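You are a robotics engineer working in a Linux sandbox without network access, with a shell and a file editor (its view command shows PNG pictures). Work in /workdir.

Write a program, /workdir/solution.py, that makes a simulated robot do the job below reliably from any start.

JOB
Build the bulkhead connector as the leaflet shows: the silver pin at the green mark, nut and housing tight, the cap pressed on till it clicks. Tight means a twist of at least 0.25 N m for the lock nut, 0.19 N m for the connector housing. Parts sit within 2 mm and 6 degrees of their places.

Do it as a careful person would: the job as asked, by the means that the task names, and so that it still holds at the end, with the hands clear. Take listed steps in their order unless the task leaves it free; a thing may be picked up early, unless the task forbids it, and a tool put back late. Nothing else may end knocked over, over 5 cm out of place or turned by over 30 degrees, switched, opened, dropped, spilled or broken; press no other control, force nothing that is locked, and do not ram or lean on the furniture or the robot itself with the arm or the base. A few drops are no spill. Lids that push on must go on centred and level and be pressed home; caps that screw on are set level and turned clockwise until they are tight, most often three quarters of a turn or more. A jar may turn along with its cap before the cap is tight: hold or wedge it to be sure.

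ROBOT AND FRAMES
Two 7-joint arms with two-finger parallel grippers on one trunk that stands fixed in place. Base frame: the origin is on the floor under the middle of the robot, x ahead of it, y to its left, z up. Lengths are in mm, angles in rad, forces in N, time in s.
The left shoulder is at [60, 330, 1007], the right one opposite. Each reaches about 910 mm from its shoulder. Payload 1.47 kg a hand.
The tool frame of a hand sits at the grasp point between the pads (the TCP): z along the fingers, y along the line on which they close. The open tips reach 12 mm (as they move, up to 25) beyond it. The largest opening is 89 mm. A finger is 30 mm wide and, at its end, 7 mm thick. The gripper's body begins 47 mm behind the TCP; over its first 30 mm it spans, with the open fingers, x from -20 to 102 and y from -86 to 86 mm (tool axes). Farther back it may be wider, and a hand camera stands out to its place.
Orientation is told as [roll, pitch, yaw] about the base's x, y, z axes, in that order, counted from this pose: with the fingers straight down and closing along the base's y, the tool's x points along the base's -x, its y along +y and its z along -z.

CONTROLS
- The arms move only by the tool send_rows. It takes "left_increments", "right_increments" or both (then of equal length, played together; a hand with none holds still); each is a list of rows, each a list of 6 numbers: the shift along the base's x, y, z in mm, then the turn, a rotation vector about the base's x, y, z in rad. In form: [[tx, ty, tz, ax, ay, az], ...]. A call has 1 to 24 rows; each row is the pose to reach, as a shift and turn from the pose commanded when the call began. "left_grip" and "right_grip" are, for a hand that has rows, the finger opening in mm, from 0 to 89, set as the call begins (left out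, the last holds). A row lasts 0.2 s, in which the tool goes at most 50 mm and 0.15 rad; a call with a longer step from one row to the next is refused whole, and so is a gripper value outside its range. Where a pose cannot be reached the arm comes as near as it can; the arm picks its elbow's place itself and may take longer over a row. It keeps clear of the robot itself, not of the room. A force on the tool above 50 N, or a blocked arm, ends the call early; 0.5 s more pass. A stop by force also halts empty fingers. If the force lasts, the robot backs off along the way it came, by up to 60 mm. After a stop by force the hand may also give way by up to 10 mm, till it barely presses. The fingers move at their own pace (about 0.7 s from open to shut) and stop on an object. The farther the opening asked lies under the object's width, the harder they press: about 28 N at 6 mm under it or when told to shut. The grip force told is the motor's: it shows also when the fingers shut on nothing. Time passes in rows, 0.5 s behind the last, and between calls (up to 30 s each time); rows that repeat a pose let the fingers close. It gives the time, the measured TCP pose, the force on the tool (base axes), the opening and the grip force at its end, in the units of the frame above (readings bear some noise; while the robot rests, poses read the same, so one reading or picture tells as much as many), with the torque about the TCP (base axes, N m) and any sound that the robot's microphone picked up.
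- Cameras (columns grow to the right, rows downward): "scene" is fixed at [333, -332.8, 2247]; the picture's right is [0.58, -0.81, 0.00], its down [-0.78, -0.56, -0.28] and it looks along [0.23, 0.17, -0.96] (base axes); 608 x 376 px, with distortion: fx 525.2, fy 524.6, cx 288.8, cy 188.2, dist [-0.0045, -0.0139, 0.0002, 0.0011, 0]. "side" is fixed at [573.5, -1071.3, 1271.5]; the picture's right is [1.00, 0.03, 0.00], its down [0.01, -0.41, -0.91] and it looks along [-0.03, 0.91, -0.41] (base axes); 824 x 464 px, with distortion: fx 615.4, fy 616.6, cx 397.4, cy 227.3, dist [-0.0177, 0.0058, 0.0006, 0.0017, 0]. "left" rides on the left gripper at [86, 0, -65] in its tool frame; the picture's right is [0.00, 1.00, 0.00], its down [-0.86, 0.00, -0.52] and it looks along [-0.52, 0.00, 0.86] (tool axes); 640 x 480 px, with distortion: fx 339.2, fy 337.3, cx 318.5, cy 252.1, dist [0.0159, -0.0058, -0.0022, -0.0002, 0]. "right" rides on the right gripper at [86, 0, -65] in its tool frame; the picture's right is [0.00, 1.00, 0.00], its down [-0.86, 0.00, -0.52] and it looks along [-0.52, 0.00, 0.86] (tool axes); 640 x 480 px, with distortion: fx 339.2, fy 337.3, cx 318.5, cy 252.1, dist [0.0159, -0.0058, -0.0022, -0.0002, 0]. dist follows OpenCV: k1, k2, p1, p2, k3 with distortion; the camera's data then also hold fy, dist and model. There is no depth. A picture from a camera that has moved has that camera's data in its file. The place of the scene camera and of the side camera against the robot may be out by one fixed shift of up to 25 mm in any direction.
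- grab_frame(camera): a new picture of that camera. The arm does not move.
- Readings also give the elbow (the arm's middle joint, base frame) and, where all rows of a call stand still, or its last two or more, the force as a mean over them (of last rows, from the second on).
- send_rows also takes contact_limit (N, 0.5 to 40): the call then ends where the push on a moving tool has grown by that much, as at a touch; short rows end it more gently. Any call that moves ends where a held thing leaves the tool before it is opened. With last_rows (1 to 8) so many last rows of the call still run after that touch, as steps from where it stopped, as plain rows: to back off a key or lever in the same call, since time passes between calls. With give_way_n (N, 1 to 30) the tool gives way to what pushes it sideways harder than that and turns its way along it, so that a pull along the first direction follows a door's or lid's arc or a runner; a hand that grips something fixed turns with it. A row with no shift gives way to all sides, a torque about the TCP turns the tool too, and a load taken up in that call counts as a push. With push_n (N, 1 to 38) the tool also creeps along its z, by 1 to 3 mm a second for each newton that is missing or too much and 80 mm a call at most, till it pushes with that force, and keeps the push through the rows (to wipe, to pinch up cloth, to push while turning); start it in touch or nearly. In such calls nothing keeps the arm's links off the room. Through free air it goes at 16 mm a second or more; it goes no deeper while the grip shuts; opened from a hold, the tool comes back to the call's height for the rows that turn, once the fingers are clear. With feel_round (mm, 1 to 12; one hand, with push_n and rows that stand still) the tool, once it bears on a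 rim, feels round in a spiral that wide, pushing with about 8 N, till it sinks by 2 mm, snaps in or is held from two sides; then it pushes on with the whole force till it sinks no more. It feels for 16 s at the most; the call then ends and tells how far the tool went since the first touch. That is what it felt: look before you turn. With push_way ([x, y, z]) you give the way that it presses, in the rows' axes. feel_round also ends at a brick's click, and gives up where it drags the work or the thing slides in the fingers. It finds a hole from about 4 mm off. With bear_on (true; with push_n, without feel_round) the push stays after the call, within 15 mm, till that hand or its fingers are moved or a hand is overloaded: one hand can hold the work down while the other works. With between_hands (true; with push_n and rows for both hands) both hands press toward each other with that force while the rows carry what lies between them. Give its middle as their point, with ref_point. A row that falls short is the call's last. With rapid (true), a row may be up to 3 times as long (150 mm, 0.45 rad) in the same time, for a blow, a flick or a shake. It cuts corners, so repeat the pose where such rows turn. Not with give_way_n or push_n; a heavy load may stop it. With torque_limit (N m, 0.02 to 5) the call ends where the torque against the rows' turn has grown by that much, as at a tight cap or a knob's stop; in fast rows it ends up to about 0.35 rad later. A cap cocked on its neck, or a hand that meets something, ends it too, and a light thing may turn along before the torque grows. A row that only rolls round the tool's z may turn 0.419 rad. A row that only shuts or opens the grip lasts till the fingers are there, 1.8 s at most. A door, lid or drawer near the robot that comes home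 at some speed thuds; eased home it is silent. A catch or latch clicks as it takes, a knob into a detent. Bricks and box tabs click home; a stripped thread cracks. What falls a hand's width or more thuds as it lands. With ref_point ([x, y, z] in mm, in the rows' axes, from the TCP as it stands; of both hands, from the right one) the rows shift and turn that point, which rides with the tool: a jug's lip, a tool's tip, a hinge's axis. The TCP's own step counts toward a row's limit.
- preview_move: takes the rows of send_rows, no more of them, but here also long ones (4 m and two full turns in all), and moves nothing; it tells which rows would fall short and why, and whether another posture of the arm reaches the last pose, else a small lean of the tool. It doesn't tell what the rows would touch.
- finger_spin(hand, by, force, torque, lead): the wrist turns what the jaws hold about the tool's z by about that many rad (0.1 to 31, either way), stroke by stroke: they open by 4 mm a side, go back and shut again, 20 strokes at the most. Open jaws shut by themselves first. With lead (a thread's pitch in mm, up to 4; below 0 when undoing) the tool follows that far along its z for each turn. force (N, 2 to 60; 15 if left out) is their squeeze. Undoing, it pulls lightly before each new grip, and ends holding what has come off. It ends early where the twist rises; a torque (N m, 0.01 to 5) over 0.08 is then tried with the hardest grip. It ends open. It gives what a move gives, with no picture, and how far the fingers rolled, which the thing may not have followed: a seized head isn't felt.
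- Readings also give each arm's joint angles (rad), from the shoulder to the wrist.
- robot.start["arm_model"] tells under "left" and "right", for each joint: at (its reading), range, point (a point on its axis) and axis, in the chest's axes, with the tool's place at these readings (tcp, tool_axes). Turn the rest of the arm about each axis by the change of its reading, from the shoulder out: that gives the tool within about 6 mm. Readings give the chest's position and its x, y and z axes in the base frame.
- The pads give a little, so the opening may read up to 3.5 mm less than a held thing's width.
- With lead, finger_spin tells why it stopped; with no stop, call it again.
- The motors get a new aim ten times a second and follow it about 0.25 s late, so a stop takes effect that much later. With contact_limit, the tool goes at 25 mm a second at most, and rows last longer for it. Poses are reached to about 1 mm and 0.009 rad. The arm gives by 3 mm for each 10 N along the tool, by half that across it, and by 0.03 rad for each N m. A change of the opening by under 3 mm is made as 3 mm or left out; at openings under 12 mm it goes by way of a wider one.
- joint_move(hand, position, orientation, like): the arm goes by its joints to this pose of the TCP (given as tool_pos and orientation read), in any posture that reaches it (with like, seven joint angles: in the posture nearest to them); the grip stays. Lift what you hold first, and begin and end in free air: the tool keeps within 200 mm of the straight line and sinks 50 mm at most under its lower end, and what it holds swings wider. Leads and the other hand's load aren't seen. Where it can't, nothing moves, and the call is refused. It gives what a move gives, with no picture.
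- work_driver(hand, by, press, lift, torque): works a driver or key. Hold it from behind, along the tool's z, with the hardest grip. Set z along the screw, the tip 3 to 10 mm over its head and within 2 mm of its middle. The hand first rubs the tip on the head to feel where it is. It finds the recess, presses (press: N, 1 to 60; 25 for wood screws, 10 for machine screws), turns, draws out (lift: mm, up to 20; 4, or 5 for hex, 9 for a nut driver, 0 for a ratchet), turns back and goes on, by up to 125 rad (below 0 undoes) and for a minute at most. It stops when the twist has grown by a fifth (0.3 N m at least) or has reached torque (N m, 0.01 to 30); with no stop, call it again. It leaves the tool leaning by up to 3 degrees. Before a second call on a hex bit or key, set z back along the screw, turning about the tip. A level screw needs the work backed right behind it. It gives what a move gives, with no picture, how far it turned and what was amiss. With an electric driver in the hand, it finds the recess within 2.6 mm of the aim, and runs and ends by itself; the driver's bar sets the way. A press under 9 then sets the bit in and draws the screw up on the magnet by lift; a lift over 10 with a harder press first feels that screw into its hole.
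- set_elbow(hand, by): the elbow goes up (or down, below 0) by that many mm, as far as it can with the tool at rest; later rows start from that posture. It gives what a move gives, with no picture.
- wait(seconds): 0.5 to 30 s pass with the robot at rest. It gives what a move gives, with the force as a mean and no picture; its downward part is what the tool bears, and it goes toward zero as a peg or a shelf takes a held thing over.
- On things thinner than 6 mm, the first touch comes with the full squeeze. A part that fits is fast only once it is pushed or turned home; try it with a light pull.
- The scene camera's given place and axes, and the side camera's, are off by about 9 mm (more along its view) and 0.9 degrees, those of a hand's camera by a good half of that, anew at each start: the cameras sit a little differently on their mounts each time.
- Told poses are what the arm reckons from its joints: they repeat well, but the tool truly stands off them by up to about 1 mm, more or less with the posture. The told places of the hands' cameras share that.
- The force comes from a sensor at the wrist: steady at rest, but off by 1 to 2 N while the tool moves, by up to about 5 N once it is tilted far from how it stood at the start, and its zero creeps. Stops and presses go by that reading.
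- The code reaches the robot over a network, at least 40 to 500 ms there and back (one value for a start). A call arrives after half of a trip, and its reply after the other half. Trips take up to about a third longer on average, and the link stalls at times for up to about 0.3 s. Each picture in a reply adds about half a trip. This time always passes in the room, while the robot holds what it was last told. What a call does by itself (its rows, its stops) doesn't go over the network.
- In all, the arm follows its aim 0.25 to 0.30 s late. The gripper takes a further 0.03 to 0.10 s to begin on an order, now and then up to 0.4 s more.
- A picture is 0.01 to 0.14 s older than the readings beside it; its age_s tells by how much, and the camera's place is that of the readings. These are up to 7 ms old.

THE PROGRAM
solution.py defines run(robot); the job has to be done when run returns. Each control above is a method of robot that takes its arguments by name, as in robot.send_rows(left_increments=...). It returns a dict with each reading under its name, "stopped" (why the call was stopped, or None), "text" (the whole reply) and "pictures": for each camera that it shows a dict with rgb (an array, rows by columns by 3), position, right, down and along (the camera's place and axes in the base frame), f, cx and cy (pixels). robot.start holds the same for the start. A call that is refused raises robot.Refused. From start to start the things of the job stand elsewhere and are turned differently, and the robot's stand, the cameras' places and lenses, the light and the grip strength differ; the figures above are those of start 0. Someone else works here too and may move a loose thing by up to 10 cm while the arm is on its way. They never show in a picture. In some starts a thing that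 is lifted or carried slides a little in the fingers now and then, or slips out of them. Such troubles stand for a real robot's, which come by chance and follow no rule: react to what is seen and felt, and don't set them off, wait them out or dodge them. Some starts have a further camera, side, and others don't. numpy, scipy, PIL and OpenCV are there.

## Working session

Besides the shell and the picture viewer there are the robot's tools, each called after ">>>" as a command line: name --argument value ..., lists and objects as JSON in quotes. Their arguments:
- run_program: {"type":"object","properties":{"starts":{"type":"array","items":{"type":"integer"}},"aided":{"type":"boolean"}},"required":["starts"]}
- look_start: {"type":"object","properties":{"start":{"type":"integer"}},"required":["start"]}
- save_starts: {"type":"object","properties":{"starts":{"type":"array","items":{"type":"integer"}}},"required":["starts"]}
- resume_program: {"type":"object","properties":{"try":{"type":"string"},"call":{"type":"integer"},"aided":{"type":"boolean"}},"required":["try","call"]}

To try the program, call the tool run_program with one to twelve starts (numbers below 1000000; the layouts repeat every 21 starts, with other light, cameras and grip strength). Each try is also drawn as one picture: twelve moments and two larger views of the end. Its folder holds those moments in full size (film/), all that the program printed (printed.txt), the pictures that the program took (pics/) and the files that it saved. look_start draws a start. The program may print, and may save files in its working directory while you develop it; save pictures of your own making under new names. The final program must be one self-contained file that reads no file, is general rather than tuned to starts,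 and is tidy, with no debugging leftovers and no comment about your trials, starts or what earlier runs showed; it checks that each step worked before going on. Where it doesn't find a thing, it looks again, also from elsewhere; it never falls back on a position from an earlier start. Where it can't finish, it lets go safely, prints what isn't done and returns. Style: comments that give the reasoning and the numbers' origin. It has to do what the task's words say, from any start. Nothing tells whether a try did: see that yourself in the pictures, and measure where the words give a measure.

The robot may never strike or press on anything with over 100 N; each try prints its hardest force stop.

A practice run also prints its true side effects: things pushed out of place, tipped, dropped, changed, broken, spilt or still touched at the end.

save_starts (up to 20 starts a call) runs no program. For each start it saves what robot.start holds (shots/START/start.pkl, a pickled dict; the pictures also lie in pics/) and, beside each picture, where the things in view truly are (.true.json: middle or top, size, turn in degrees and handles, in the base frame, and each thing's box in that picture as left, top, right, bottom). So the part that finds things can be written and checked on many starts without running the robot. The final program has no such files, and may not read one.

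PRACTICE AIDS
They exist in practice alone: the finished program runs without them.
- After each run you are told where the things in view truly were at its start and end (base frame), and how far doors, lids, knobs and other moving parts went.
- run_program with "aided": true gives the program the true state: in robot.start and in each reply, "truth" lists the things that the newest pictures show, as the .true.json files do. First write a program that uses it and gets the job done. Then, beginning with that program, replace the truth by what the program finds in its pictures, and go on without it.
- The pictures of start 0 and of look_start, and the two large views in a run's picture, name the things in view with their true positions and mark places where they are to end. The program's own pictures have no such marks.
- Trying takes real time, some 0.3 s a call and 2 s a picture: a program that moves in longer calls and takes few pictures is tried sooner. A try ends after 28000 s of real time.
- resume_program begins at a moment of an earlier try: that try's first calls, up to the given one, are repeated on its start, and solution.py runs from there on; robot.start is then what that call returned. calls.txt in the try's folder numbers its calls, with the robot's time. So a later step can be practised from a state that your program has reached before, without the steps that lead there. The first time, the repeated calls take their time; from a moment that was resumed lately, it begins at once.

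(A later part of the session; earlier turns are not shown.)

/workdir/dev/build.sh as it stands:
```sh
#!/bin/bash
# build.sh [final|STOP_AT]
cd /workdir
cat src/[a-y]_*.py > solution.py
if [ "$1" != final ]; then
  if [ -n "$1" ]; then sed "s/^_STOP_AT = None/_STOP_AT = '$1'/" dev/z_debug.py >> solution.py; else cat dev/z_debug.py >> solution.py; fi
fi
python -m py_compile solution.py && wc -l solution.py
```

```bash
cd /workdir && cat src/i_job.py src/j_run.py
```

```text
# ---------------------------------------------------------------------------------------------
# The job
# ---------------------------------------------------------------------------------------------

HOVER = 12.0  # a part is checked this far above the connector
# Where to try when a part does not go in: along the heading (the direction that the fingers do
# not centre), across it, and turned (degrees).
NUDGES = [(0, 0, 0), (1, 0, 0), (-1, 0, 0), (0, 0, 3), (0, 0, -3), (0, 0.9, 0), (0, -0.9, 0), (2, 0, 0), (-2, 0, 0)]
# A pin that has swung in the fingers misses by much more. Only on the rack is there room to feel that far.
RACK_NUDGES = [(along, 0, 0) for along in sorted(span(-12.5, 12.5, 2.5), key=abs)]


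class Job:
    def __init__(self, robot):
        self.bench = Bench(robot)
        self.core = Pose(np.zeros(3), spin(KEY))  # the lower insert's axis and green mark in the shell's frame

    # Taking and setting down

    def take(self, grasp):
        arm, part, bench = grasp.arm, grasp.part, self.bench
        source = bench.lying[part]
        over = (source.apply(part.cloud)[:, 2].max()
                - (source @ grasp.hold).apply(hand_points(grasp.opening))[:, 2].min())
        bench.travel(arm, (source @ grasp.hold).shifted((over + 22) * UP), grasp.opening)
        pose = bench.resight(part, arm.look())
        if pose is None:
            raise Missed(f"the {part.name} is not where it was")
        goal = pose @ grasp.hold
        arm.glide(goal.shifted((over + 6) * UP))
        if not arm.lower(goal, 5, step=1 if part is GASKET else 2.5) and arm.tool.distance_to(goal) > 3:
            arm.rise(over + 22)
            raise Missed(f"the fingers touched something on their way to the {part.name}")
        arm.grip(part.width - part.squeeze)
        if abs(arm.opening - part.width + 1) > (2.5 if part.pinch else 4):
            arm.grip(grasp.opening)
            arm.rise(over + 22)
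            raise Missed(f"the fingers did not close on the {part.name}")
        held = arm.tool.inverse() @ pose
        held.at[1] = grasp.hold.inverse().at[1]  # the fingers have pushed it into their middle
        arm.held = part, held
        del bench.lying[part]
        return pose

    def check_in_hand(self, arm, view):
        """Measure how the part sits in the fingers now; it may have slid between the pads."""
        part, held = arm.held
        if part in PINS:  # the camera sees a pin nearly end on, and it mirrors what is around it
            return
        # The soft seal is an oval while it is held.
        squash = Pose(np.zeros(3), np.diag([1, min((arm.opening + 0.8) / part.width, 1) if part is SEAL else 1, 1]))
        believed, frame = view.tool @ squash @ held, spin(view.tool.yaw)
        pivot = held.inverse().apply([0, 0, tip_reach(part.width) - 4])
        loose = 4 if part is GASKET else 0.3  # held by its wall, it can sag and swing
        slack = (2, 0.2, 2, loose, 1.5, 2 if part.period else loose)
        slides = [nudged(believed, np.array([x, 0, z, 0, pitch, 0]), frame, pivot)
                  for x, z, pitch in lattice(span(-9, 9, 1.5), span(-10, 5, 1.5), span(-12, 12, 4))]
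        slid = best_pose(view, part.shape, [believed] + slides, width=0.9)
        (pose, support), (other, more) = (fit([view], part.shape, start, slack, frame, pivot, reaches=(3, 2, 1.5))
                                          for start in (believed, slid))
        if more > support + 0.08:
            pose, support = other, more
        seen = view.tool.inverse() @ pose
        seen = Pose(seen.at, rot(rotvec(seen.axes)))
        # One picture is good to about 3 mm in depth and 4 degrees; within that the grip is the better guide.
        if support > 0.3 and (part is GASKET or seen.distance_to(held) > 3.5 or seen.angle_to(held) > 4.5):
            arm.held = part, seen

    def feel_in(self, arm, goal, within, nudges):
        """Lower the held part onto a pose, trying beside it if it stops more than so far above."""
        part, held = arm.held
        for along, across, turn in nudges:
            if turn and not part.period:
                continue
            tool = Pose(goal.at + spin(arm.tool.yaw) @ [along, across, 0], spin(turn) @ goal.axes) @ held.inverse()
            arm.rise(3 * bool(along or across or turn))
            arm.glide(Pose(np.r_[tool.at[:2], arm.tool.at[2]], tool.axes))
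            arm.lower(tool, 6)
            self.bench.check_hold(arm)
            if arm.tool.at[2] < tool.at[2] + within:
                arm.grip(part.width + 10)
                arm.held = None
                return True
        return False

    def insert(self, arm, seat):
        """Bring the held part to its seat (in the shell's frame, at bench height). True if it went in."""
        part, bench = arm.held[0], self.bench

        def hovering():
            return (bench.shell @ seat).shifted((bench.built + HOVER) * UP) @ arm.held[1].inverse()

        for _ in range(2):
            bench.travel(arm, hovering())
            for _ in range(3):
                view = arm.look()
                self.check_in_hand(arm, view)
                bench.anchor(view, arm)
                if arm.tool.distance_to(hovering()) < 3 and arm.tool.angle_to(hovering()) < 2.5:
                    break
                bench.travel(arm, hovering())
            fingers = arm.held[1].inverse().apply(hand_points(round(arm.opening)))[:, 2].min()
            low = max(part.rest - 1.5, part.floor - fingers)
            if self.feel_in(arm, (bench.shell @ seat).shifted(low * UP), 3 if part in PINS else 4, NUDGES):
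                bench.built = max(bench.built, part.rest + part.height)
                return True
        return False

    def set_down(self, arm, pose):
        """Put the held part down on the mat, or stand a pin in the rack."""
        part, bench = arm.held[0], self.bench
        racked = part in PINS and pose.tilt < 45
        bench.travel(arm, pose.shifted((45 if racked else 20) * UP) @ arm.held[1].inverse())
        self.check_in_hand(arm, arm.look())
        if not (self.feel_in(arm, pose.shifted(9 * UP), 4, RACK_NUDGES) if racked
                else self.feel_in(arm, pose.shifted(-2 * UP), 16, NUDGES[:1])):
            raise Stuck(f"the {part.name} cannot be put down")
        bench.lying[part] = pose

    def plan(self, part, seat):
        """A grasp for the way to the connector, or else one to a free spot from where there is one."""
        bench, source = self.bench, self.bench.lying[part]
        blocks = bench.blocks(but=part)
        goal = (bench.shell @ seat).shifted(max(part.rest, part.floor - part.bite) * UP)

        def way_home(start):
            return choose_grasp(bench.arms, part, start, goal, part.period, blocks, bench.blocks(part, False))

        grasp = way_home(source)
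        if grasp:
            return grasp, True
        spots = [spot for spot in lattice(span(560, 720, 20), span(-400, 400, 25), [BENCH])
                 if clearance(spot[None], blocks) > part.radius + 22]
        for spot in sorted(spots, key=lambda spot: np.linalg.norm(spot - source.at) + 2 * spot[0])[:25]:
            grasp = choose_grasp(bench.arms, part, source, Pose(spot), 0, blocks, blocks)
            if grasp and way_home(grasp.target):
                return grasp, False
        raise Stuck(f"there is no clear way to take the {part.name}")

    def mount(self, part, seat):
        """Fetch a part and put it on the connector. Gives the arm that did it."""
        bench = self.bench
        for _ in range(10):
            grasp, home = self.plan(part, seat)
            try:
                source = self.take(grasp)
                if not home:
                    self.set_down(grasp.arm, grasp.target)
                elif self.insert(grasp.arm, Pose(seat.at, bench.shell.axes.T @ grasp.target.axes)):
                    return grasp.arm
                else:
                    print(f"the {part.name} does not go in; taking it afresh")
                    self.set_down(grasp.arm, source)
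            except Missed as trouble:
                print(f"{trouble}; looking again")
                bench.seek(part, grasp.arm.tool.at)
        raise Stuck(f"the {part.name} could not be fitted")

    def inspect(self, part, seat, height, arm=None):
        """Where a part really sits on the connector, in the shell's frame, or None if it is not there."""
        bench = self.bench
        arm = arm or bench.nearer_arm(bench.shell.at)
        view = bench.look_at(bench.shell.at + (height + part.height) * UP, 160, arm, lean=20)
        bench.anchor(view, arm)
        expected = (bench.shell @ seat).shifted(height * UP)
        if part in (NUT, RING):  # what they sit on stands out above them
            view = view.without(bench.shell.apply(circle(24, bench.built)[:, :3]))
        pose = best_pose(view, part.shape, [expected.shifted(up * UP) for up in span(0, 30, 1.5)])
        pose, support = fit([view], part.shape, pose, (0.4, 0.4, 4, 2, 2, 3 if part.period else 0.01))
        return bench.shell.inverse() @ pose if support > 0.4 else None

    def upright(self, arm, heading, tips, opening):
        """The tool straight down over the connector, its fingertips at this height."""
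        place = self.bench.shell.at + (tips + tip_reach(opening)) * UP
        return Pose(place, hand_axes(arm.outward(place) + heading, 0))

    def press(self, part, force, heading=0.0):
        """Press a part down with the fingertips. Gives how far it still stands above its rest."""
        bench = self.bench
        arm = bench.nearer_arm(bench.shell.at)
        opening = 0 if part in (LOWER, CAP) else 2 * part.radius - (4 if part is GASKET else 6)
        top = part.rest + part.height
        bench.travel(arm, self.upright(arm, heading, bench.built + 30, opening), opening)
        arm.glide(self.upright(arm, heading, bench.built + 10, opening))
        arm.lower(self.upright(arm, heading, top - 2, opening), 5, step=2)
        arm.follow([arm.tool] * 8, push_n=force)
        above = arm.tool.at[2] - self.upright(arm, heading, top, opening).at[2]
        arm.rise(bench.built + 20 - top + 0.7 * force)  # the arm's aim has sunk by 0.7 mm a newton
        return above

    def tighten(self, part, tips, needed):
        """Screw a part down with the fingertips at this height, until it bears the needed twist."""
        arm = self.bench.nearer_arm(self.bench.shell.at)
        opening, stroke = part.width + 14, 2 * ROLL - 20

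        def turned(angle):
            return self.upright(arm, ROLL - angle, tips - THREAD * angle / 360, part.width)

        self.bench.travel(arm, turned(0).shifted((self.bench.built + 30 - tips) * UP), opening)
        arm.glide(turned(0).shifted((part.rest + part.height + 5 - tips) * UP))
        if not arm.lower(turned(0), 6, step=4):
            raise Stuck(f"the fingers cannot get round the {part.name}")
        for _ in range(12):  # it takes four turns at most, that is seven strokes
            zero, peak, angle = arm.twist, 0.0, 0.0
            arm.grip(part.width - 12)
            while angle < stroke - 5 and peak < 1.2 * needed:
                # Rows of 0.1 rad: the twist then overshoots no further than the pads would slip anyway.
                if not arm.follow([turned(a) for a in span(angle, stroke, 5.7)[1:]], torque_limit=0.22):
                    peak = self.bear(arm, 1.55 * needed + zero) - zero
                angle = turned(0).yaw - arm.tool.yaw
            arm.grip(opening)
            if peak >= 1.2 * needed:
                arm.rise(self.bench.built + 14 - tips)
                return
            arm.glide(turned(0))
        raise Stuck(f"the {part.name} does not get tight")

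    def bear(self, arm, twist):
        """Turn on in small steps, reading the twist at rest, until it reaches this. Gives the highest."""
        peak = -np.inf
        for _ in range(10):
            arm.follow([Pose(arm.tool.at, spin(-1.7) @ arm.tool.axes)] * 3)
            peak = max(peak, arm.twist)
            if peak > twist:
                break
        return peak

    # The steps of the leaflet

    def fit_part(self, part, seat=Pose(np.zeros(3))):
        """Mount a part and see that it sits; one that hangs too high is pressed home."""
        arm = self.mount(part, seat)
        for heading in (0, 90, 45, None):
            pose = self.inspect(part, seat, part.rest, arm)
            if pose and pose.at[2] < part.rest + 2.5 and pose.tilt < 4:
                return pose
            if heading is not None:
                self.press(part, 10, heading)
        raise Stuck(f"the {part.name} does not sit in its place")

    def gasket(self):
        """Dropped over the barrel, it tends to hang on the thread; it is pressed down all round."""
        self.mount(GASKET, Pose(np.zeros(3)))
        heights = [np.inf]
        for heading in (90, 0, 45, -45, 90, 0):
            heights.append(self.press(GASKET, 10, heading))
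            if max(np.abs(heights[-2:])) < 2:
                return
        raise Stuck("the gasket does not lie flat on the flange")

    def screw_on(self, part, tips, needed, home):
        """Set a threaded part on, tighten it, and see that it has run all the way down."""
        self.fit_part(part)
        self.tighten(part, tips, needed)
        self.bench.built = max(self.bench.built - (part.rest - home), home + part.height, 45)
        pose = self.inspect(part, Pose(np.zeros(3)), home)
        if pose and pose.at[2] > home + 3:
            raise Stuck(f"the {part.name} has jammed on its thread")

    def nut(self):
        self.screw_on(NUT, 30.2, 0.25, 28)

    def lower_insert(self):
        pose = self.fit_part(LOWER, self.core)
        self.core = Pose(np.r_[pose.at[:2], 0], spin(pose.yaw))

    def hole(self, number):
        """A hole of the lower insert in the shell's frame; number 0 is at the green mark."""
        return self.core @ Pose(PITCH_CIRCLE * level(60 * number), spin(60 * number))

    def read_holes(self, arm):
        """What stands in each hole, seen from above. An empty hole is black."""
        bench = self.bench
        view = bench.look_at(bench.shell.at + EARTH.mouth * UP, 150, arm, lean=28)
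        bench.anchor(view, arm)
        found = []
        for number in range(6):
            disc = (bench.shell @ self.hole(number)).apply(circle(1.5, EARTH.mouth)[:, :3])
            gold = painted(view, disc, GOLD[0].paint) > 0.35
            found.append("gold pin" if gold else "silver pin" if np.median(view.colours(disc)) > 65 else None)
        return found

    def pins(self):
        found = [None] * 6
        for pin in PINS:
            # The holes nearest the robot come first, where they hide least from the camera.
            number = next(number for number in (0, 5, 4, 3, 1, 2) if not found[number])
            before, found = found, self.read_holes(self.mount(pin, self.hole(number)))
            if sum(map(bool, found)) != sum(map(bool, before)) + 1 or found[0] != EARTH.name:
                raise Stuck(f"a {pin.name} is not in its hole")

    def seal(self):
        self.fit_part(SEAL, self.core)

    def upper_insert(self):
        self.fit_part(UPPER, self.core)

    def housing(self):
        self.screw_on(HOUSING, 55, 0.19, 38)

    def ring(self):
        self.fit_part(RING)

    def cap(self):
        for arm in self.bench.arms:
            arm.heard.clear()
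        self.fit_part(CAP)
        for force in (20, 28, 36):
            self.press(CAP, force)
            if any("snap" in arm.heard for arm in self.bench.arms):
                return
        raise Stuck("the cap does not click")


def run(robot):
    job = Job(robot)
    steps = [("finding the parts", job.bench.survey), ("gasket", job.gasket), ("lock nut", job.nut),
             ("lower insert", job.lower_insert), ("pins", job.pins), ("seal disc", job.seal),
             ("upper insert", job.upper_insert), ("housing", job.housing), ("coding ring", job.ring),
             ("cap", job.cap)]
    try:
        while steps:
            steps[0][1]()
            steps.pop(0)
    except (Stuck, robot.Refused) as trouble:
        print(f"Stopped: {trouble}. Not done: {', '.join(name for name, _ in steps)}.")
    for arm in job.bench.arms:
        job.bench.park(arm)
```

```bash
cd /workdir && cat dev/z_debug.py dev/off.py dev/vm.py dev/sub.py dev/moves.py
```

```text
# ---- debug tail ----
import pickle as _pk, sys as _sys, time as _time, traceback as _tb
np.set_printoptions(precision=1, suppress=True, linewidth=200)
_LOG = open('log.txt', 'w'); _N = [0, 0]; _T = {}
_NAMES = {GASKET: 'flange gasket', NUT: 'lock nut', LOWER: 'lower insert', SEAL: 'seal disc', UPPER: 'upper insert', HOUSING: 'connector housing', RING: 'coding ring', CAP: 'dust cap', EARTH: 'earth pin', **{p: 'contact pin' for p in GOLD}}
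def _log(*a):
    print(*a, file=_LOG); _LOG.flush()
_print = print
def print(*a, **k):
    if 'file' not in k: _log('PRINT', *a)
    _print(*a, **k)
def _notes(r):
    return [l[:200].replace('the force on the tool changed by as much as was asked; the commanded pose now lies on the row','F').split(chr(39)+'s line')[0] for l in r['text'].split('\n') if l and not l.startswith(('left_', 'right_', 'chest', 'time:', 'stops so far')) and 'joints allow' not in l]
def _wrap(cls, name):
    def deco(f):
        old = getattr(cls, name); setattr(cls, name, lambda *a, **k: f(old, *a, **k))
    return deco
def _ps(p):
    return 'None' if p is None else '%s yaw %.1f tilt %.1f' % (p.at, p.yaw, p.tilt)
def _truth(part, pose):
    c = pose.apply([0, 0, part.height / 2]); ts = [t for t in _T.get('now', []) if t['name'] == _NAMES[part]]
    if not ts: return 'no truth'
    t = min(ts, key=lambda t: np.linalg.norm(c - t['centre']))
    if part is LOWER: c = pose.apply([0, 1, part.height / 2])
    return 'err %s dyaw %.1f truetilt %s' % (c - t['centre'], wrap(pose.yaw - t['yaw'], part.period) if part.period else 0, t['tilt'])
@_wrap(Arm, 'look')
def _(old, s):
    r = s.robot.grab_frame(camera=s.side); _N[0] += 1; _N[1] += 1
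    _T['now'] = r.get('truth', []); who = _sys._getframe(2).f_code.co_name
    d = dict(pictures=r['pictures'], truth=_T['now'], mount=(s.mount.at, s.mount.axes), state={k: v for k, v in s.reply.items() if k not in ('pictures', 'arm_model')},
             held=s.held and (s.held[0].name, s.held[1].at, s.held[1].axes))
    b = _T['job'].bench
    d['bench'] = {k: (getattr(b, k).at, getattr(b, k).axes) for k in ('fixture', 'shell', 'rack') if getattr(b, k)}; d['built'] = b.built; d['core'] = (_T['job'].core.at, _T['job'].core.axes)
    name = 'v%03d_%s_%s' % (_N[0], _T.get('step', ''), who); _pk.dump(d, open(name + '.pkl', 'wb')); _log('  look', name, 'call', _N[1])
    return View(r['pictures'][s.side], s)
@_wrap(Arm, 'follow')
def _(old, s, poses, opening=None, **k):
    ok = old(s, poses, opening, **k); _N[1] += (len(poses) + 21) // 22
    who = _sys._getframe(2).f_code.co_name; e = s.tool.at - poses[-1].at
    if who != 'glide' or not ok or _notes(s.reply) or np.linalg.norm(e) > 2:
        _log('    %s %s t%.0f n%d' % (s.side[0], who, s.reply['time'], len(poses)), s.tool.at, 'e', e, 'h%.0f' % s.tool.yaw, 'F', s.force, 'Mz', s.twist, 'w', s.opening, s.grip_force, _notes(s.reply) or '')
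    return ok
@_wrap(Arm, 'unwind')
def _(old, s):
    old(s); _N[1] += 1; _log('  unwind', s.side, s.tool.at, s.joints, _notes(s.reply) or '')
@_wrap(Bench, 'calibrate')
def _(old, s, arm):
    old(s, arm); _log('  calib', arm.side, arm.mount.at - CAMERA.at, np.degrees(rotvec(arm.mount.axes @ CAMERA.axes.T)).round(2).tolist(), _ps(s.fixture))
@_wrap(Bench, 'anchor')
def _(old, s, view, arm):
    old(s, view, arm); t = [(t['centre'][:2], t['yaw']) for t in _T['now'] if t['name'] == 'connector shell']
    _log('  anchor', _ps(s.fixture), '| shell', _ps(s.fixture.inverse() @ s.shell), t, _T['fits'][-2:])
_fit = fit
def fit(*a, **k):
    r = _fit(*a, **k); _T.setdefault('fits', []).append(round(float(r[1]), 2)); return r
@_wrap(Job, 'take')
def _(old, s, grasp):
    src = s.bench.lying[grasp.part]; t = src @ grasp.hold; u = grasp.target @ grasp.hold; ln = lambda t: np.degrees(np.arcsin(t.axes[2, 0]))
    _log(' take', grasp.part.name, grasp.arm.side, 'h%.0f lean %.0f -> h%.0f lean %.0f gap %.0f' % (t.yaw, ln(t), u.yaw, ln(u), grasp.gap), _ps(src), 'to', grasp.target.at, 'spare %.0f %.0f' % (grasp.arm.spare(t), grasp.arm.spare(u)))
    return old(s, grasp)
@_wrap(Bench, 'resight')
def _(old, s, part, view):
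    p = old(s, part, view); _log('  resight', _ps(p), _T['fits'][-1:], _truth(part, p) if p else ''); return p
@_wrap(Job, 'read_holes')
def _(old, s, arm):
    r = old(s, arm); _log('  holes', r); return r
@_wrap(Job, 'check_in_hand')
def _(old, s, arm, view):
    part, a = arm.held; old(s, arm, view); b = arm.held[1]; F = spin(view.tool.yaw); A, B = view.tool @ a, view.tool @ b
    _log('  inhand', part.name, 'moved', (B.at - A.at) @ F, np.degrees(rotvec(B.axes @ A.axes.T)) @ F, _T['fits'][-2:], '| before', _truth(part, A), '| after', _truth(part, B))
@_wrap(Job, 'inspect')
def _(old, s, part, seat, height, *a):
    p = old(s, part, seat, height, *a); _log('  inspect', part.name, 'want', height, _ps(p), _T['fits'][-1:], _truth(part, s.bench.shell @ (p or seat.shifted(height * UP)))); return p
@_wrap(Job, 'press')
def _(old, s, *a):
    r = old(s, *a); _log('  press', a[0].name, a[1:], 'above %.1f' % r); return r
@_wrap(Job, '__init__')
def _(old, s, robot):
    old(s, robot); _T['job'] = s
def _step(cls, n):
    @_wrap(cls, n)
    def _(old, s, *a):
        _T['step'] = n; _log('STEP', n, 'call', _N[1], 'cpu %.0f' % _time.process_time())
        if n == _STOP_AT: raise Stuck('debug stop')
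        return old(s, *a)
_STOP_AT = None
_step(Bench, 'survey')
for _n in ('gasket', 'nut', 'lower_insert', 'pins', 'seal', 'upper_insert', 'housing', 'ring', 'cap'): _step(Job, _n)
_run = run
def run(robot):
    try: _run(robot)
    except Exception: _log(_tb.format_exc()); raise
    _log('END call', _N[1], 'cpu %.0f' % _time.process_time())
import sys,glob,pickle,os,time
sys.path.insert(0,'/workdir/dev')
def _load():
    src=''.join(open(f).read() for f in sorted(glob.glob('/workdir/src/[a-y]_*.py')))
    open('/tmp/sol.py','w').write(src); exec(compile(src,'/tmp/sol.py','exec'),globals())
_load()
np.set_printoptions(precision=2,suppress=True,linewidth=180)
def tool_of(st,h): return Pose(np.array(st[h+'_tool_pos']),Rotation.from_euler('xyz',st[h+'_orientation']).as_matrix()@np.diag([-1.,1,-1]))
def view(f,mount=None):
    r=pickle.load(open(f,'rb')); h=list(r['pictures'])[0]; st=r['state']
    m=mount[h] if isinstance(mount,dict) else mount
    import types; v=View(r['pictures'][h],types.SimpleNamespace(side=h,tool=tool_of(st,h),opening=st[h+'_grip_width'],mount=m or (Pose(*r['mount']) if 'mount' in r else CAMERA),held=None)); v.r=r; v.side=h; v.truth={t['name']:t for t in r.get('truth',[])}; v.file=f
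    return v
def show(ims,cols=3,scale=1,out='/workdir/pics/m.png'):
    ims=[np.clip(i,0,255).astype(np.uint8) for i in ims]; ims=[np.dstack([i]*3) if i.ndim==2 else i for i in ims]
    if scale!=1: ims=[cv2.resize(i,None,fx=scale,fy=scale,interpolation=cv2.INTER_AREA if scale<1 else cv2.INTER_CUBIC) for i in ims]
    H=max(i.shape[0] for i in ims); W=max(i.shape[1] for i in ims); rows=(len(ims)+cols-1)//cols
    o=np.zeros((rows*H,cols*W,3),np.uint8)
    for k,i in enumerate(ims): o[(k//cols)*H:(k//cols)*H+i.shape[0],(k%cols)*W:(k%cols)*W+i.shape[1]]=i
    cv2.imwrite(out,o[...,::-1])
RUNS={2:'runs/019_start2',**{s:f'runs/020_start{s}' for s in (1,3,4,5,11,19,20)}}
def mounts(s):
    c=pickle.load(open('/workdir/dev/cal0.pkl','rb')); return {h:nudged(CAMERA,c[s,h][:6]) for h in ('left','right')}
def overlay(v,items,half=None,scale=4,centre=None):
    """items: (shape,pose). crop round the first"""
    sh,p=items[0]; e=sh.edges(p.inverse().apply(v.camera.at)); px=v.project(p.apply(e[:,:3]))
    c=(px.min(0)+px.max(0))/2 if centre is None else centre
    half=half or int((px.max(0)-px.min(0)).max()/2+12)
    sc=scale if scale<20 else scale/(2*half)
    M=np.array([[sc,0,sc*(half-c[0])],[0,sc,sc*(half-c[1])]])
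    n=int(round(2*half*sc))
    im=np.clip(cv2.warpAffine(v.rgb*(0.7+0.3*v.free[...,None]).astype(np.float32),M,(n,n),flags=cv2.INTER_CUBIC),0,255).astype(np.uint8)
    for sh,p in items:
        e=seen_edges(v,sh,p)
        for q in v.project(p.apply(e[:,:3])): cv2.circle(im,tuple(np.round((M[:,:2]@q+M[:,2])*8).astype(int)),8,(255,0,255),-1,cv2.LINE_AA,3)
    return im
def label(im,t):
    im=np.ascontiguousarray(np.clip(im,0,255).astype(np.uint8))
    for k,l in enumerate(str(t).split('\n')): cv2.putText(im,l,(3,14+15*k),0,.45,(0,0,0),3); cv2.putText(im,l,(3,14+15*k),0,.45,(255,255,0),1)
    return im
def ortho(v,c,half=80,res=.25,step=10):
    g=np.arange(-half,half+1e-6,res); X,Y=np.meshgrid(-g,-g,indexing='ij')
    im=v.colours(np.stack([c[0]+X,c[1]+Y,np.full_like(X,c[2])],-1)); im=np.clip(im,0,255).astype(np.uint8); ov=im.copy(); n=len(g)
    for k in np.arange(-(half//step)*step,half+.1,step):
        p=int(round((k+half)/res)); col=(255,0,255) if k==0 else (0,255,255); cv2.line(ov,(p,0),(p,n),col,1); cv2.line(ov,(0,p),(n,p),col,1)
    return cv2.addWeighted(im,.75,ov,.25,0)
"""vm.py run pattern... : montage of saved views (cropped), with the held part's believed outline"""
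import sys; sys.path.insert(0,'/workdir/dev')
from off import *
PARTS={p.name:p for p in LOOSE+PINS}
if __name__=='__main__':
    a=sys.argv[1:]; full='-f' in a; a=[x for x in a if x!='-f']
    fs=[]
    for x in a:
        r,p=x.split('/'); fs+=sorted(glob.glob(f'/workdir/runs/{r}*/v*{p}*.pkl'))
    ims=[]
    for f in fs[:24]:
        v=view(f); im=255*(np.clip(v.rgb,0,255)/255)**.8
        ims.append(label(im if full else im[100:460,120:520],f.split('/')[-2]+'\n'+os.path.basename(f)[:-4]))
    show(ims,3 if full else 5)
def sub(f,a,b,n=1):
    s=open('/workdir/src/'+f).read(); assert s.count(a)==n,(f,a,s.count(a)); open('/workdir/src/'+f,'w').write(s.replace(a,b))
def between(f,a,b,new):
    s=open('/workdir/src/'+f).read(); i=s.index(a); j=s.index(b,i) if b else len(s); open('/workdir/src/'+f,'w').write(s[:i]+new+s[j:])
"""when did loose things change place, by the truth in the saved views"""
import sys,glob,pickle,numpy as np,os
for r in sorted(sum([glob.glob('/workdir/runs/'+a+'*') for a in sys.argv[1:]],[])):
    last={}
    for f in sorted(glob.glob(r+'/v*.pkl')):
        d=pickle.load(open(f,'rb')); n=os.path.basename(f)[:-4]
        for t in d['truth']:
            if 'centre' not in t or 'pin' in t['name']: continue
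            c=np.array(t['centre']); k=t['name']
            if k in last and np.linalg.norm(c-last[k][0])>4 and abs(c[2]-last[k][0][2])<6 and c[2]<772 and last[k][0][2]<772: print(os.path.basename(r),k,last[k][1],last[k][0],'->',n,c,t['tilt'])
            last[k]=(c,n)
```

```bash
cd /workdir && dev/build.sh && ls runs | tail -20
```

```text
1436 solution.py
019_start5
020_start1
020_start11
020_start19
020_start20
020_start3
020_start4
020_start5
021_start3
022_start3
023_start2
023_start3
024_start0
024_start1
024_start4
024_start5
024_start6
024_start7
024_start8
024_start9
```

>>> run_program --starts '[6,10,11,12,13,14]' --aided true

```text
start 6: the program ran to its end; ended at 213 s after 87 calls; force stops 0; side effects: none; picture: runs/025_start6/film.png
truly, at the start (base frame, mm): flange gasket middle [715.0, 220.0, 756.0], turned -90.0 degrees; lower insert middle [605.0, 66.0, 755.0], turned -57.0 degrees; earth pin middle [735.0, -135.0, 787.0], turned -90.0 degrees; contact pin middle [735.0, -171.0, 785.0], turned -90.0 degrees; contact pin middle [695.0, -99.0, 785.0], turned -90.0 degrees; contact pin middle [695.0, -135.0, 785.0], turned -90.0 degrees; contact pin middle [695.0, -171.0, 785.0], turned -90.0 degrees; contact pin middle [735.0, -99.0, 785.0], turned -90.0 degrees; seal disc middle [857.0, 191.0, 744.0], turned -61.0 degrees; upper insert middle [598.0, 183.0, 747.0], turned -17.0 degrees; coding ring middle [644.0, -252.0, 745.0], turned 110.0 degrees; lock nut middle [783.0, 324.0, 745.0], turned 39.0 degrees; connector housing middle [870.0, 100.0, 770.0], turned 67.0 degrees; dust cap middle [738.0, -287.0, 747.0], turned -37.0 degrees
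truly, at the end (base frame, mm): flange gasket middle [715.0, 50.0, 766.0], turned -111.0 degrees; lower insert middle [605.0, 66.0, 755.0], turned -57.0 degrees; earth pin middle [735.0, -135.0, 787.0], turned -90.0 degrees; contact pin middle [735.0, -171.0, 785.0], turned -90.0 degrees; contact pin middle [695.0, -99.0, 785.0], turned -90.0 degrees; contact pin middle [695.0, -135.0, 785.0], turned -90.0 degrees; contact pin middle [695.0, -171.0, 785.0], turned -90.0 degrees; contact pin middle [735.0, -99.0, 785.0], turned -90.0 degrees; seal disc middle [857.0, 191.0, 744.0], turned -61.0 degrees; upper insert middle [598.0, 183.0, 747.0], turned -17.0 degrees; coding ring middle [644.0, -252.0, 745.0], turned 110.0 degrees; lock nut middle [783.0, 324.0, 745.0], turned 39.0 degrees; connector housing middle [870.0, 100.0, 770.0], turned 67.0 degrees; dust cap middle [738.0, -287.0, 747.0], turned -37.0 degrees
Stopped: the gasket does not lie flat on the flange. Not done: gasket, lock nut, lower insert, pins, seal disc, upper insert, housing, coding ring, cap.

start 10: the program ran to its end; ended at 1046 s after 449 calls; force stops 0; side effects: none; picture: runs/025_start10/film.png
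truly, at the start (base frame, mm): flange gasket middle [665.0, 120.0, 756.0], turned -90.0 degrees; lower insert middle [772.0, 41.0, 755.0], turned 40.0 degrees; earth pin middle [685.0, -235.0, 787.0], turned -90.0 degrees; contact pin middle [685.0, -271.0, 785.0], turned -90.0 degrees; contact pin middle [645.0, -199.0, 785.0], turned -90.0 degrees; contact pin middle [645.0, -235.0, 785.0], turned -90.0 degrees; contact pin middle [645.0, -271.0, 785.0], turned -90.0 degrees; contact pin middle [685.0, -199.0, 785.0], turned -90.0 degrees; seal disc middle [799.0, 205.0, 744.0], turned 53.0 degrees; upper insert middle [563.0, 84.0, 747.0], turned -45.0 degrees; coding ring middle [568.0, -164.0, 745.0], turned -173.0 degrees; lock nut middle [645.0, 244.0, 745.0], turned -100.0 degrees; connector housing middle [806.0, -201.0, 770.0], turned 169.0 degrees; dust cap middle [717.0, -506.0, 747.0], turned -49.0 degrees; connector shell middle [665.0, -50.0, 763.0], turned -90.0 degrees
truly, at the end (base frame, mm): flange gasket middle [665.0, -50.0, 766.0], turned -98.0 degrees; lower insert middle [666.0, -50.0, 779.0], turned -91.0 degrees; earth pin middle [665.0, -62.0, 790.0], turned -90.0 degrees; contact pin middle [675.0, -44.0, 788.0], turned -55.0 degrees; contact pin middle [654.0, -55.0, 788.0], turned -64.0 degrees; contact pin middle [664.0, -37.0, 788.0], turned -91.0 degrees; contact pin middle [675.0, -56.0, 788.0], turned -31.0 degrees; contact pin middle [654.0, -44.0, 788.0], turned -31.0 degrees; seal disc middle [665.0, -50.0, 800.0], turned 29.0 degrees; upper insert middle [665.0, -50.0, 811.0], turned -31.0 degrees; coding ring middle [665.0, -49.0, 819.0], turned -161.0 degrees; lock nut middle [665.0, -50.0, 772.0], turned -171.0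 degrees; connector housing middle [665.0, -50.0, 808.0], turned -168.0 degrees; dust cap middle [665.0, -50.0, 835.0], turned -9.0 degrees

start 11: the program ran to its end; ended at 373 s after 143 calls; force stops 0; side effects: none; picture: runs/025_start11/film.png
truly, at the start (base frame, mm): flange gasket middle [662.0, 172.0, 756.0], turned -93.0 degrees; lower insert middle [798.0, 46.0, 755.0], turned -55.0 degrees; earth pin middle [685.0, -185.0, 787.0], turned -90.0 degrees; contact pin middle [685.0, -221.0, 785.0], turned -90.0 degrees; contact pin middle [645.0, -149.0, 785.0], turned -90.0 degrees; contact pin middle [645.0, -185.0, 785.0], turned -90.0 degrees; contact pin middle [645.0, -221.0, 785.0], turned -90.0 degrees; contact pin middle [685.0, -149.0, 785.0], turned -90.0 degrees; seal disc middle [547.0, 270.0, 744.0], turned 108.0 degrees; upper insert middle [666.0, 289.0, 747.0], turned -172.0 degrees; coding ring middle [822.0, -159.0, 745.0], turned -105.0 degrees; lock nut middle [566.0, 157.0, 745.0], turned 64.0 degrees; connector housing middle [786.0, -56.0, 770.0], turned 146.0 degrees; dust cap middle [735.0, -319.0, 747.0], turned -122.0 degrees; connector shell middle [665.0, 0.0, 763.0], turned -90.0 degrees
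truly, at the end (base frame, mm): flange gasket middle [665.0, 1.0, 766.0], turned -91.0 degrees; lower insert middle [798.0, 46.0, 755.0], turned -55.0 degrees; earth pin middle [685.0, -185.0, 787.0], turned -90.0 degrees; contact pin middle [685.0, -221.0, 785.0], turned -90.0 degrees; contact pin middle [645.0, -149.0, 785.0], turned -90.0 degrees; contact pin middle [645.0, -185.0, 785.0], turned -90.0 degrees; contact pin middle [645.0, -221.0, 785.0], turned -90.0 degrees; contact pin middle [685.0, -149.0, 785.0], turned -90.0 degrees; seal disc middle [547.0, 270.0, 744.0], turned 108.0 degrees; upper insert middle [666.0, 289.0, 747.0], turned -172.0 degrees; coding ring middle [822.0, -159.0, 745.0], turned -105.0 degrees; lock nut middle [665.0, 0.0, 772.0], turned 37.0 degrees; connector housing middle [786.0, -56.0, 770.0], turned 146.0 degrees; dust cap middle [735.0, -319.0, 747.0], turned -122.0 degrees
the lock nut slipped out of the fingers; looking again
Stopped: the lock nut has jammed on its thread. Not done: lock nut, lower insert, pins, seal disc, upper insert, housing, coding ring, cap.

start 12: the program ran to its end; ended at 887 s after 381 calls; force stops 0; side effects: none; picture: runs/025_start12/film.png
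truly, at the start (base frame, mm): flange gasket middle [665.0, 170.0, 756.0], turned -90.0 degrees; lower insert middle [813.0, -228.0, 755.0], turned 54.0 degrees; earth pin middle [685.0, -185.0, 787.0], turned -90.0 degrees; contact pin middle [685.0, -221.0, 785.0], turned -90.0 degrees; contact pin middle [645.0, -149.0, 785.0], turned -90.0 degrees; contact pin middle [645.0, -185.0, 785.0], turned -90.0 degrees; contact pin middle [645.0, -221.0, 785.0], turned -90.0 degrees; contact pin middle [685.0, -149.0, 785.0], turned -90.0 degrees; seal disc middle [555.0, -52.0, 744.0], turned 155.0 degrees; upper insert middle [544.0, 123.0, 747.0], turned 76.0 degrees; coding ring middle [901.0, -323.0, 745.0], turned 43.0 degrees; lock nut middle [721.0, 285.0, 745.0], turned -73.0 degrees; connector housing middle [785.0, -65.0, 770.0], turned 95.0 degrees; dust cap middle [649.0, -303.0, 747.0], turned -103.0 degrees; connector shell middle [665.0, 0.0, 763.0], turned -90.0 degrees
truly, at the end (base frame, mm): flange gasket middle [665.0, 1.0, 766.0], turned -92.0 degrees; lower insert middle [666.0, 0.0, 779.0], turned -91.0 degrees; earth pin middle [665.0, -13.0, 790.0], turned -91.0 degrees; contact pin middle [675.0, -7.0, 788.0], turned -59.0 degrees; contact pin middle [654.0, 6.0, 788.0], turned -92.0 degrees; contact pin middle [665.0, 12.0, 788.0], turned -91.0 degrees; contact pin middle [675.0, 6.0, 788.0], turned -60.0 degrees; contact pin middle [654.0, -6.0, 788.0], turned -90.0 degrees; seal disc middle [665.0, 0.0, 800.0], turned 149.0 degrees; upper insert middle [664.0, 0.0, 811.0], turned 90.0 degrees; coding ring middle [665.0, 1.0, 819.0], turned 68.0 degrees; lock nut middle [665.0, 0.0, 772.0], turned -106.0 degrees; connector housing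 middle [665.0, 0.0, 808.0], turned 151.0 degrees; dust cap middle [665.0, 0.0, 836.0], turned -117.0 degrees
the coding ring is not where it was; looking again

start 13: the program ran to its end; ended at 117 s after 52 calls; force stops 0; side effects: none; picture: runs/025_start13/film.png
truly, at the start (base frame, mm): flange gasket middle [665.0, 120.0, 756.0], turned -90.0 degrees; lower insert middle [574.0, -208.0, 755.0], turned -1.0 degrees; earth pin middle [685.0, -235.0, 787.0], turned -90.0 degrees; contact pin middle [685.0, -271.0, 785.0], turned -90.0 degrees; contact pin middle [645.0, -199.0, 785.0], turned -90.0 degrees; contact pin middle [645.0, -235.0, 785.0], turned -90.0 degrees; contact pin middle [645.0, -271.0, 785.0], turned -90.0 degrees; contact pin middle [685.0, -199.0, 785.0], turned -90.0 degrees; seal disc middle [559.0, 171.0, 744.0], turned -79.0 degrees; upper insert middle [749.0, 37.0, 747.0], turned -140.0 degrees; coding ring middle [568.0, -322.0, 745.0], turned 90.0 degrees; lock nut middle [559.0, 50.0, 745.0], turned 175.0 degrees; connector housing middle [792.0, -122.0, 770.0], turned -119.0 degrees; dust cap middle [702.0, -409.0, 747.0], turned -138.0 degrees; connector shell middle [665.0, -50.0, 763.0], turned -90.0 degrees
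truly, at the end (base frame, mm): flange gasket middle [665.0, 120.0, 756.0], turned -90.0 degrees; lower insert middle [574.0, -208.0, 755.0], turned -1.0 degrees; earth pin middle [685.0, -235.0, 787.0], turned -90.0 degrees; contact pin middle [685.0, -271.0, 785.0], turned -90.0 degrees; contact pin middle [645.0, -199.0, 785.0], turned -90.0 degrees; contact pin middle [645.0, -235.0, 785.0], turned -90.0 degrees; contact pin middle [645.0, -271.0, 785.0], turned -90.0 degrees; contact pin middle [685.0, -199.0, 785.0], turned -90.0 degrees; seal disc middle [559.0, 171.0, 744.0], turned -79.0 degrees; upper insert middle [749.0, 37.0, 747.0], turned -140.0 degrees; coding ring middle [568.0, -322.0, 745.0], turned 90.0 degrees; lock nut middle [559.0, 50.0, 745.0], turned 175.0 degrees; connector housing middle [792.0, -122.0, 770.0], turned -119.0 degrees; dust cap middle [702.0, -409.0, 747.0], turned -138.0 degrees
Stopped: the lower insert is nowhere to be seen. Not done: finding the parts, gasket, lock nut, lower insert, pins, seal disc, upper insert, housing, coding ring, cap.

start 14: the program ran to its end; ended at 895 s after 367 calls; force stops 0; side effects: none; picture: runs/025_start14/film.png
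truly, at the start (base frame, mm): flange gasket middle [665.0, 170.0, 756.0], turned -90.0 degrees; lower insert middle [561.0, 18.0, 755.0], turned -9.0 degrees; earth pin middle [685.0, -185.0, 787.0], turned -90.0 degrees; contact pin middle [685.0, -221.0, 785.0], turned -90.0 degrees; contact pin middle [645.0, -149.0, 785.0], turned -90.0 degrees; contact pin middle [645.0, -185.0, 785.0], turned -90.0 degrees; contact pin middle [645.0, -221.0, 785.0], turned -90.0 degrees; contact pin middle [685.0, -149.0, 785.0], turned -90.0 degrees; seal disc middle [779.0, 66.0, 744.0], turned 53.0 degrees; upper insert middle [742.0, 237.0, 747.0], turned -90.0 degrees; coding ring middle [885.0, -168.0, 745.0], turned -41.0 degrees; lock nut middle [596.0, 339.0, 745.0], turned -39.0 degrees; connector housing middle [763.0, -92.0, 770.0], turned -43.0 degrees; dust cap middle [678.0, -309.0, 747.0], turned 106.0 degrees; connector shell middle [665.0, 0.0, 763.0], turned -90.0 degrees
truly, at the end (base frame, mm): flange gasket middle [666.0, 0.0, 766.0], turned -91.0 degrees; lower insert middle [666.0, 0.0, 779.0], turned -90.0 degrees; earth pin middle [664.0, -12.0, 790.0], turned -90.0 degrees; contact pin middle [675.0, 6.0, 788.0], turned -59.0 degrees; contact pin middle [654.0, -6.0, 788.0], turned -59.0 degrees; contact pin middle [665.0, 12.0, 788.0], turned -91.0 degrees; contact pin middle [675.0, -6.0, 788.0], turned -29.0 degrees; contact pin middle [654.0, 7.0, 788.0], turned -60.0 degrees; seal disc middle [664.0, 0.0, 800.0], turned 30.0 degrees; upper insert middle [664.0, 0.0, 811.0], turned -90.0 degrees; coding ring middle [665.0, 0.0, 819.0], turned 7.0 degrees; lock nut middle [665.0, 0.0, 772.0], turned -127.0 degrees; connector housing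 middle [665.0, 0.0, 808.0], turned -26.0 degrees; dust cap middle [665.0, 0.0, 835.0], turned 103.0 degrees
```

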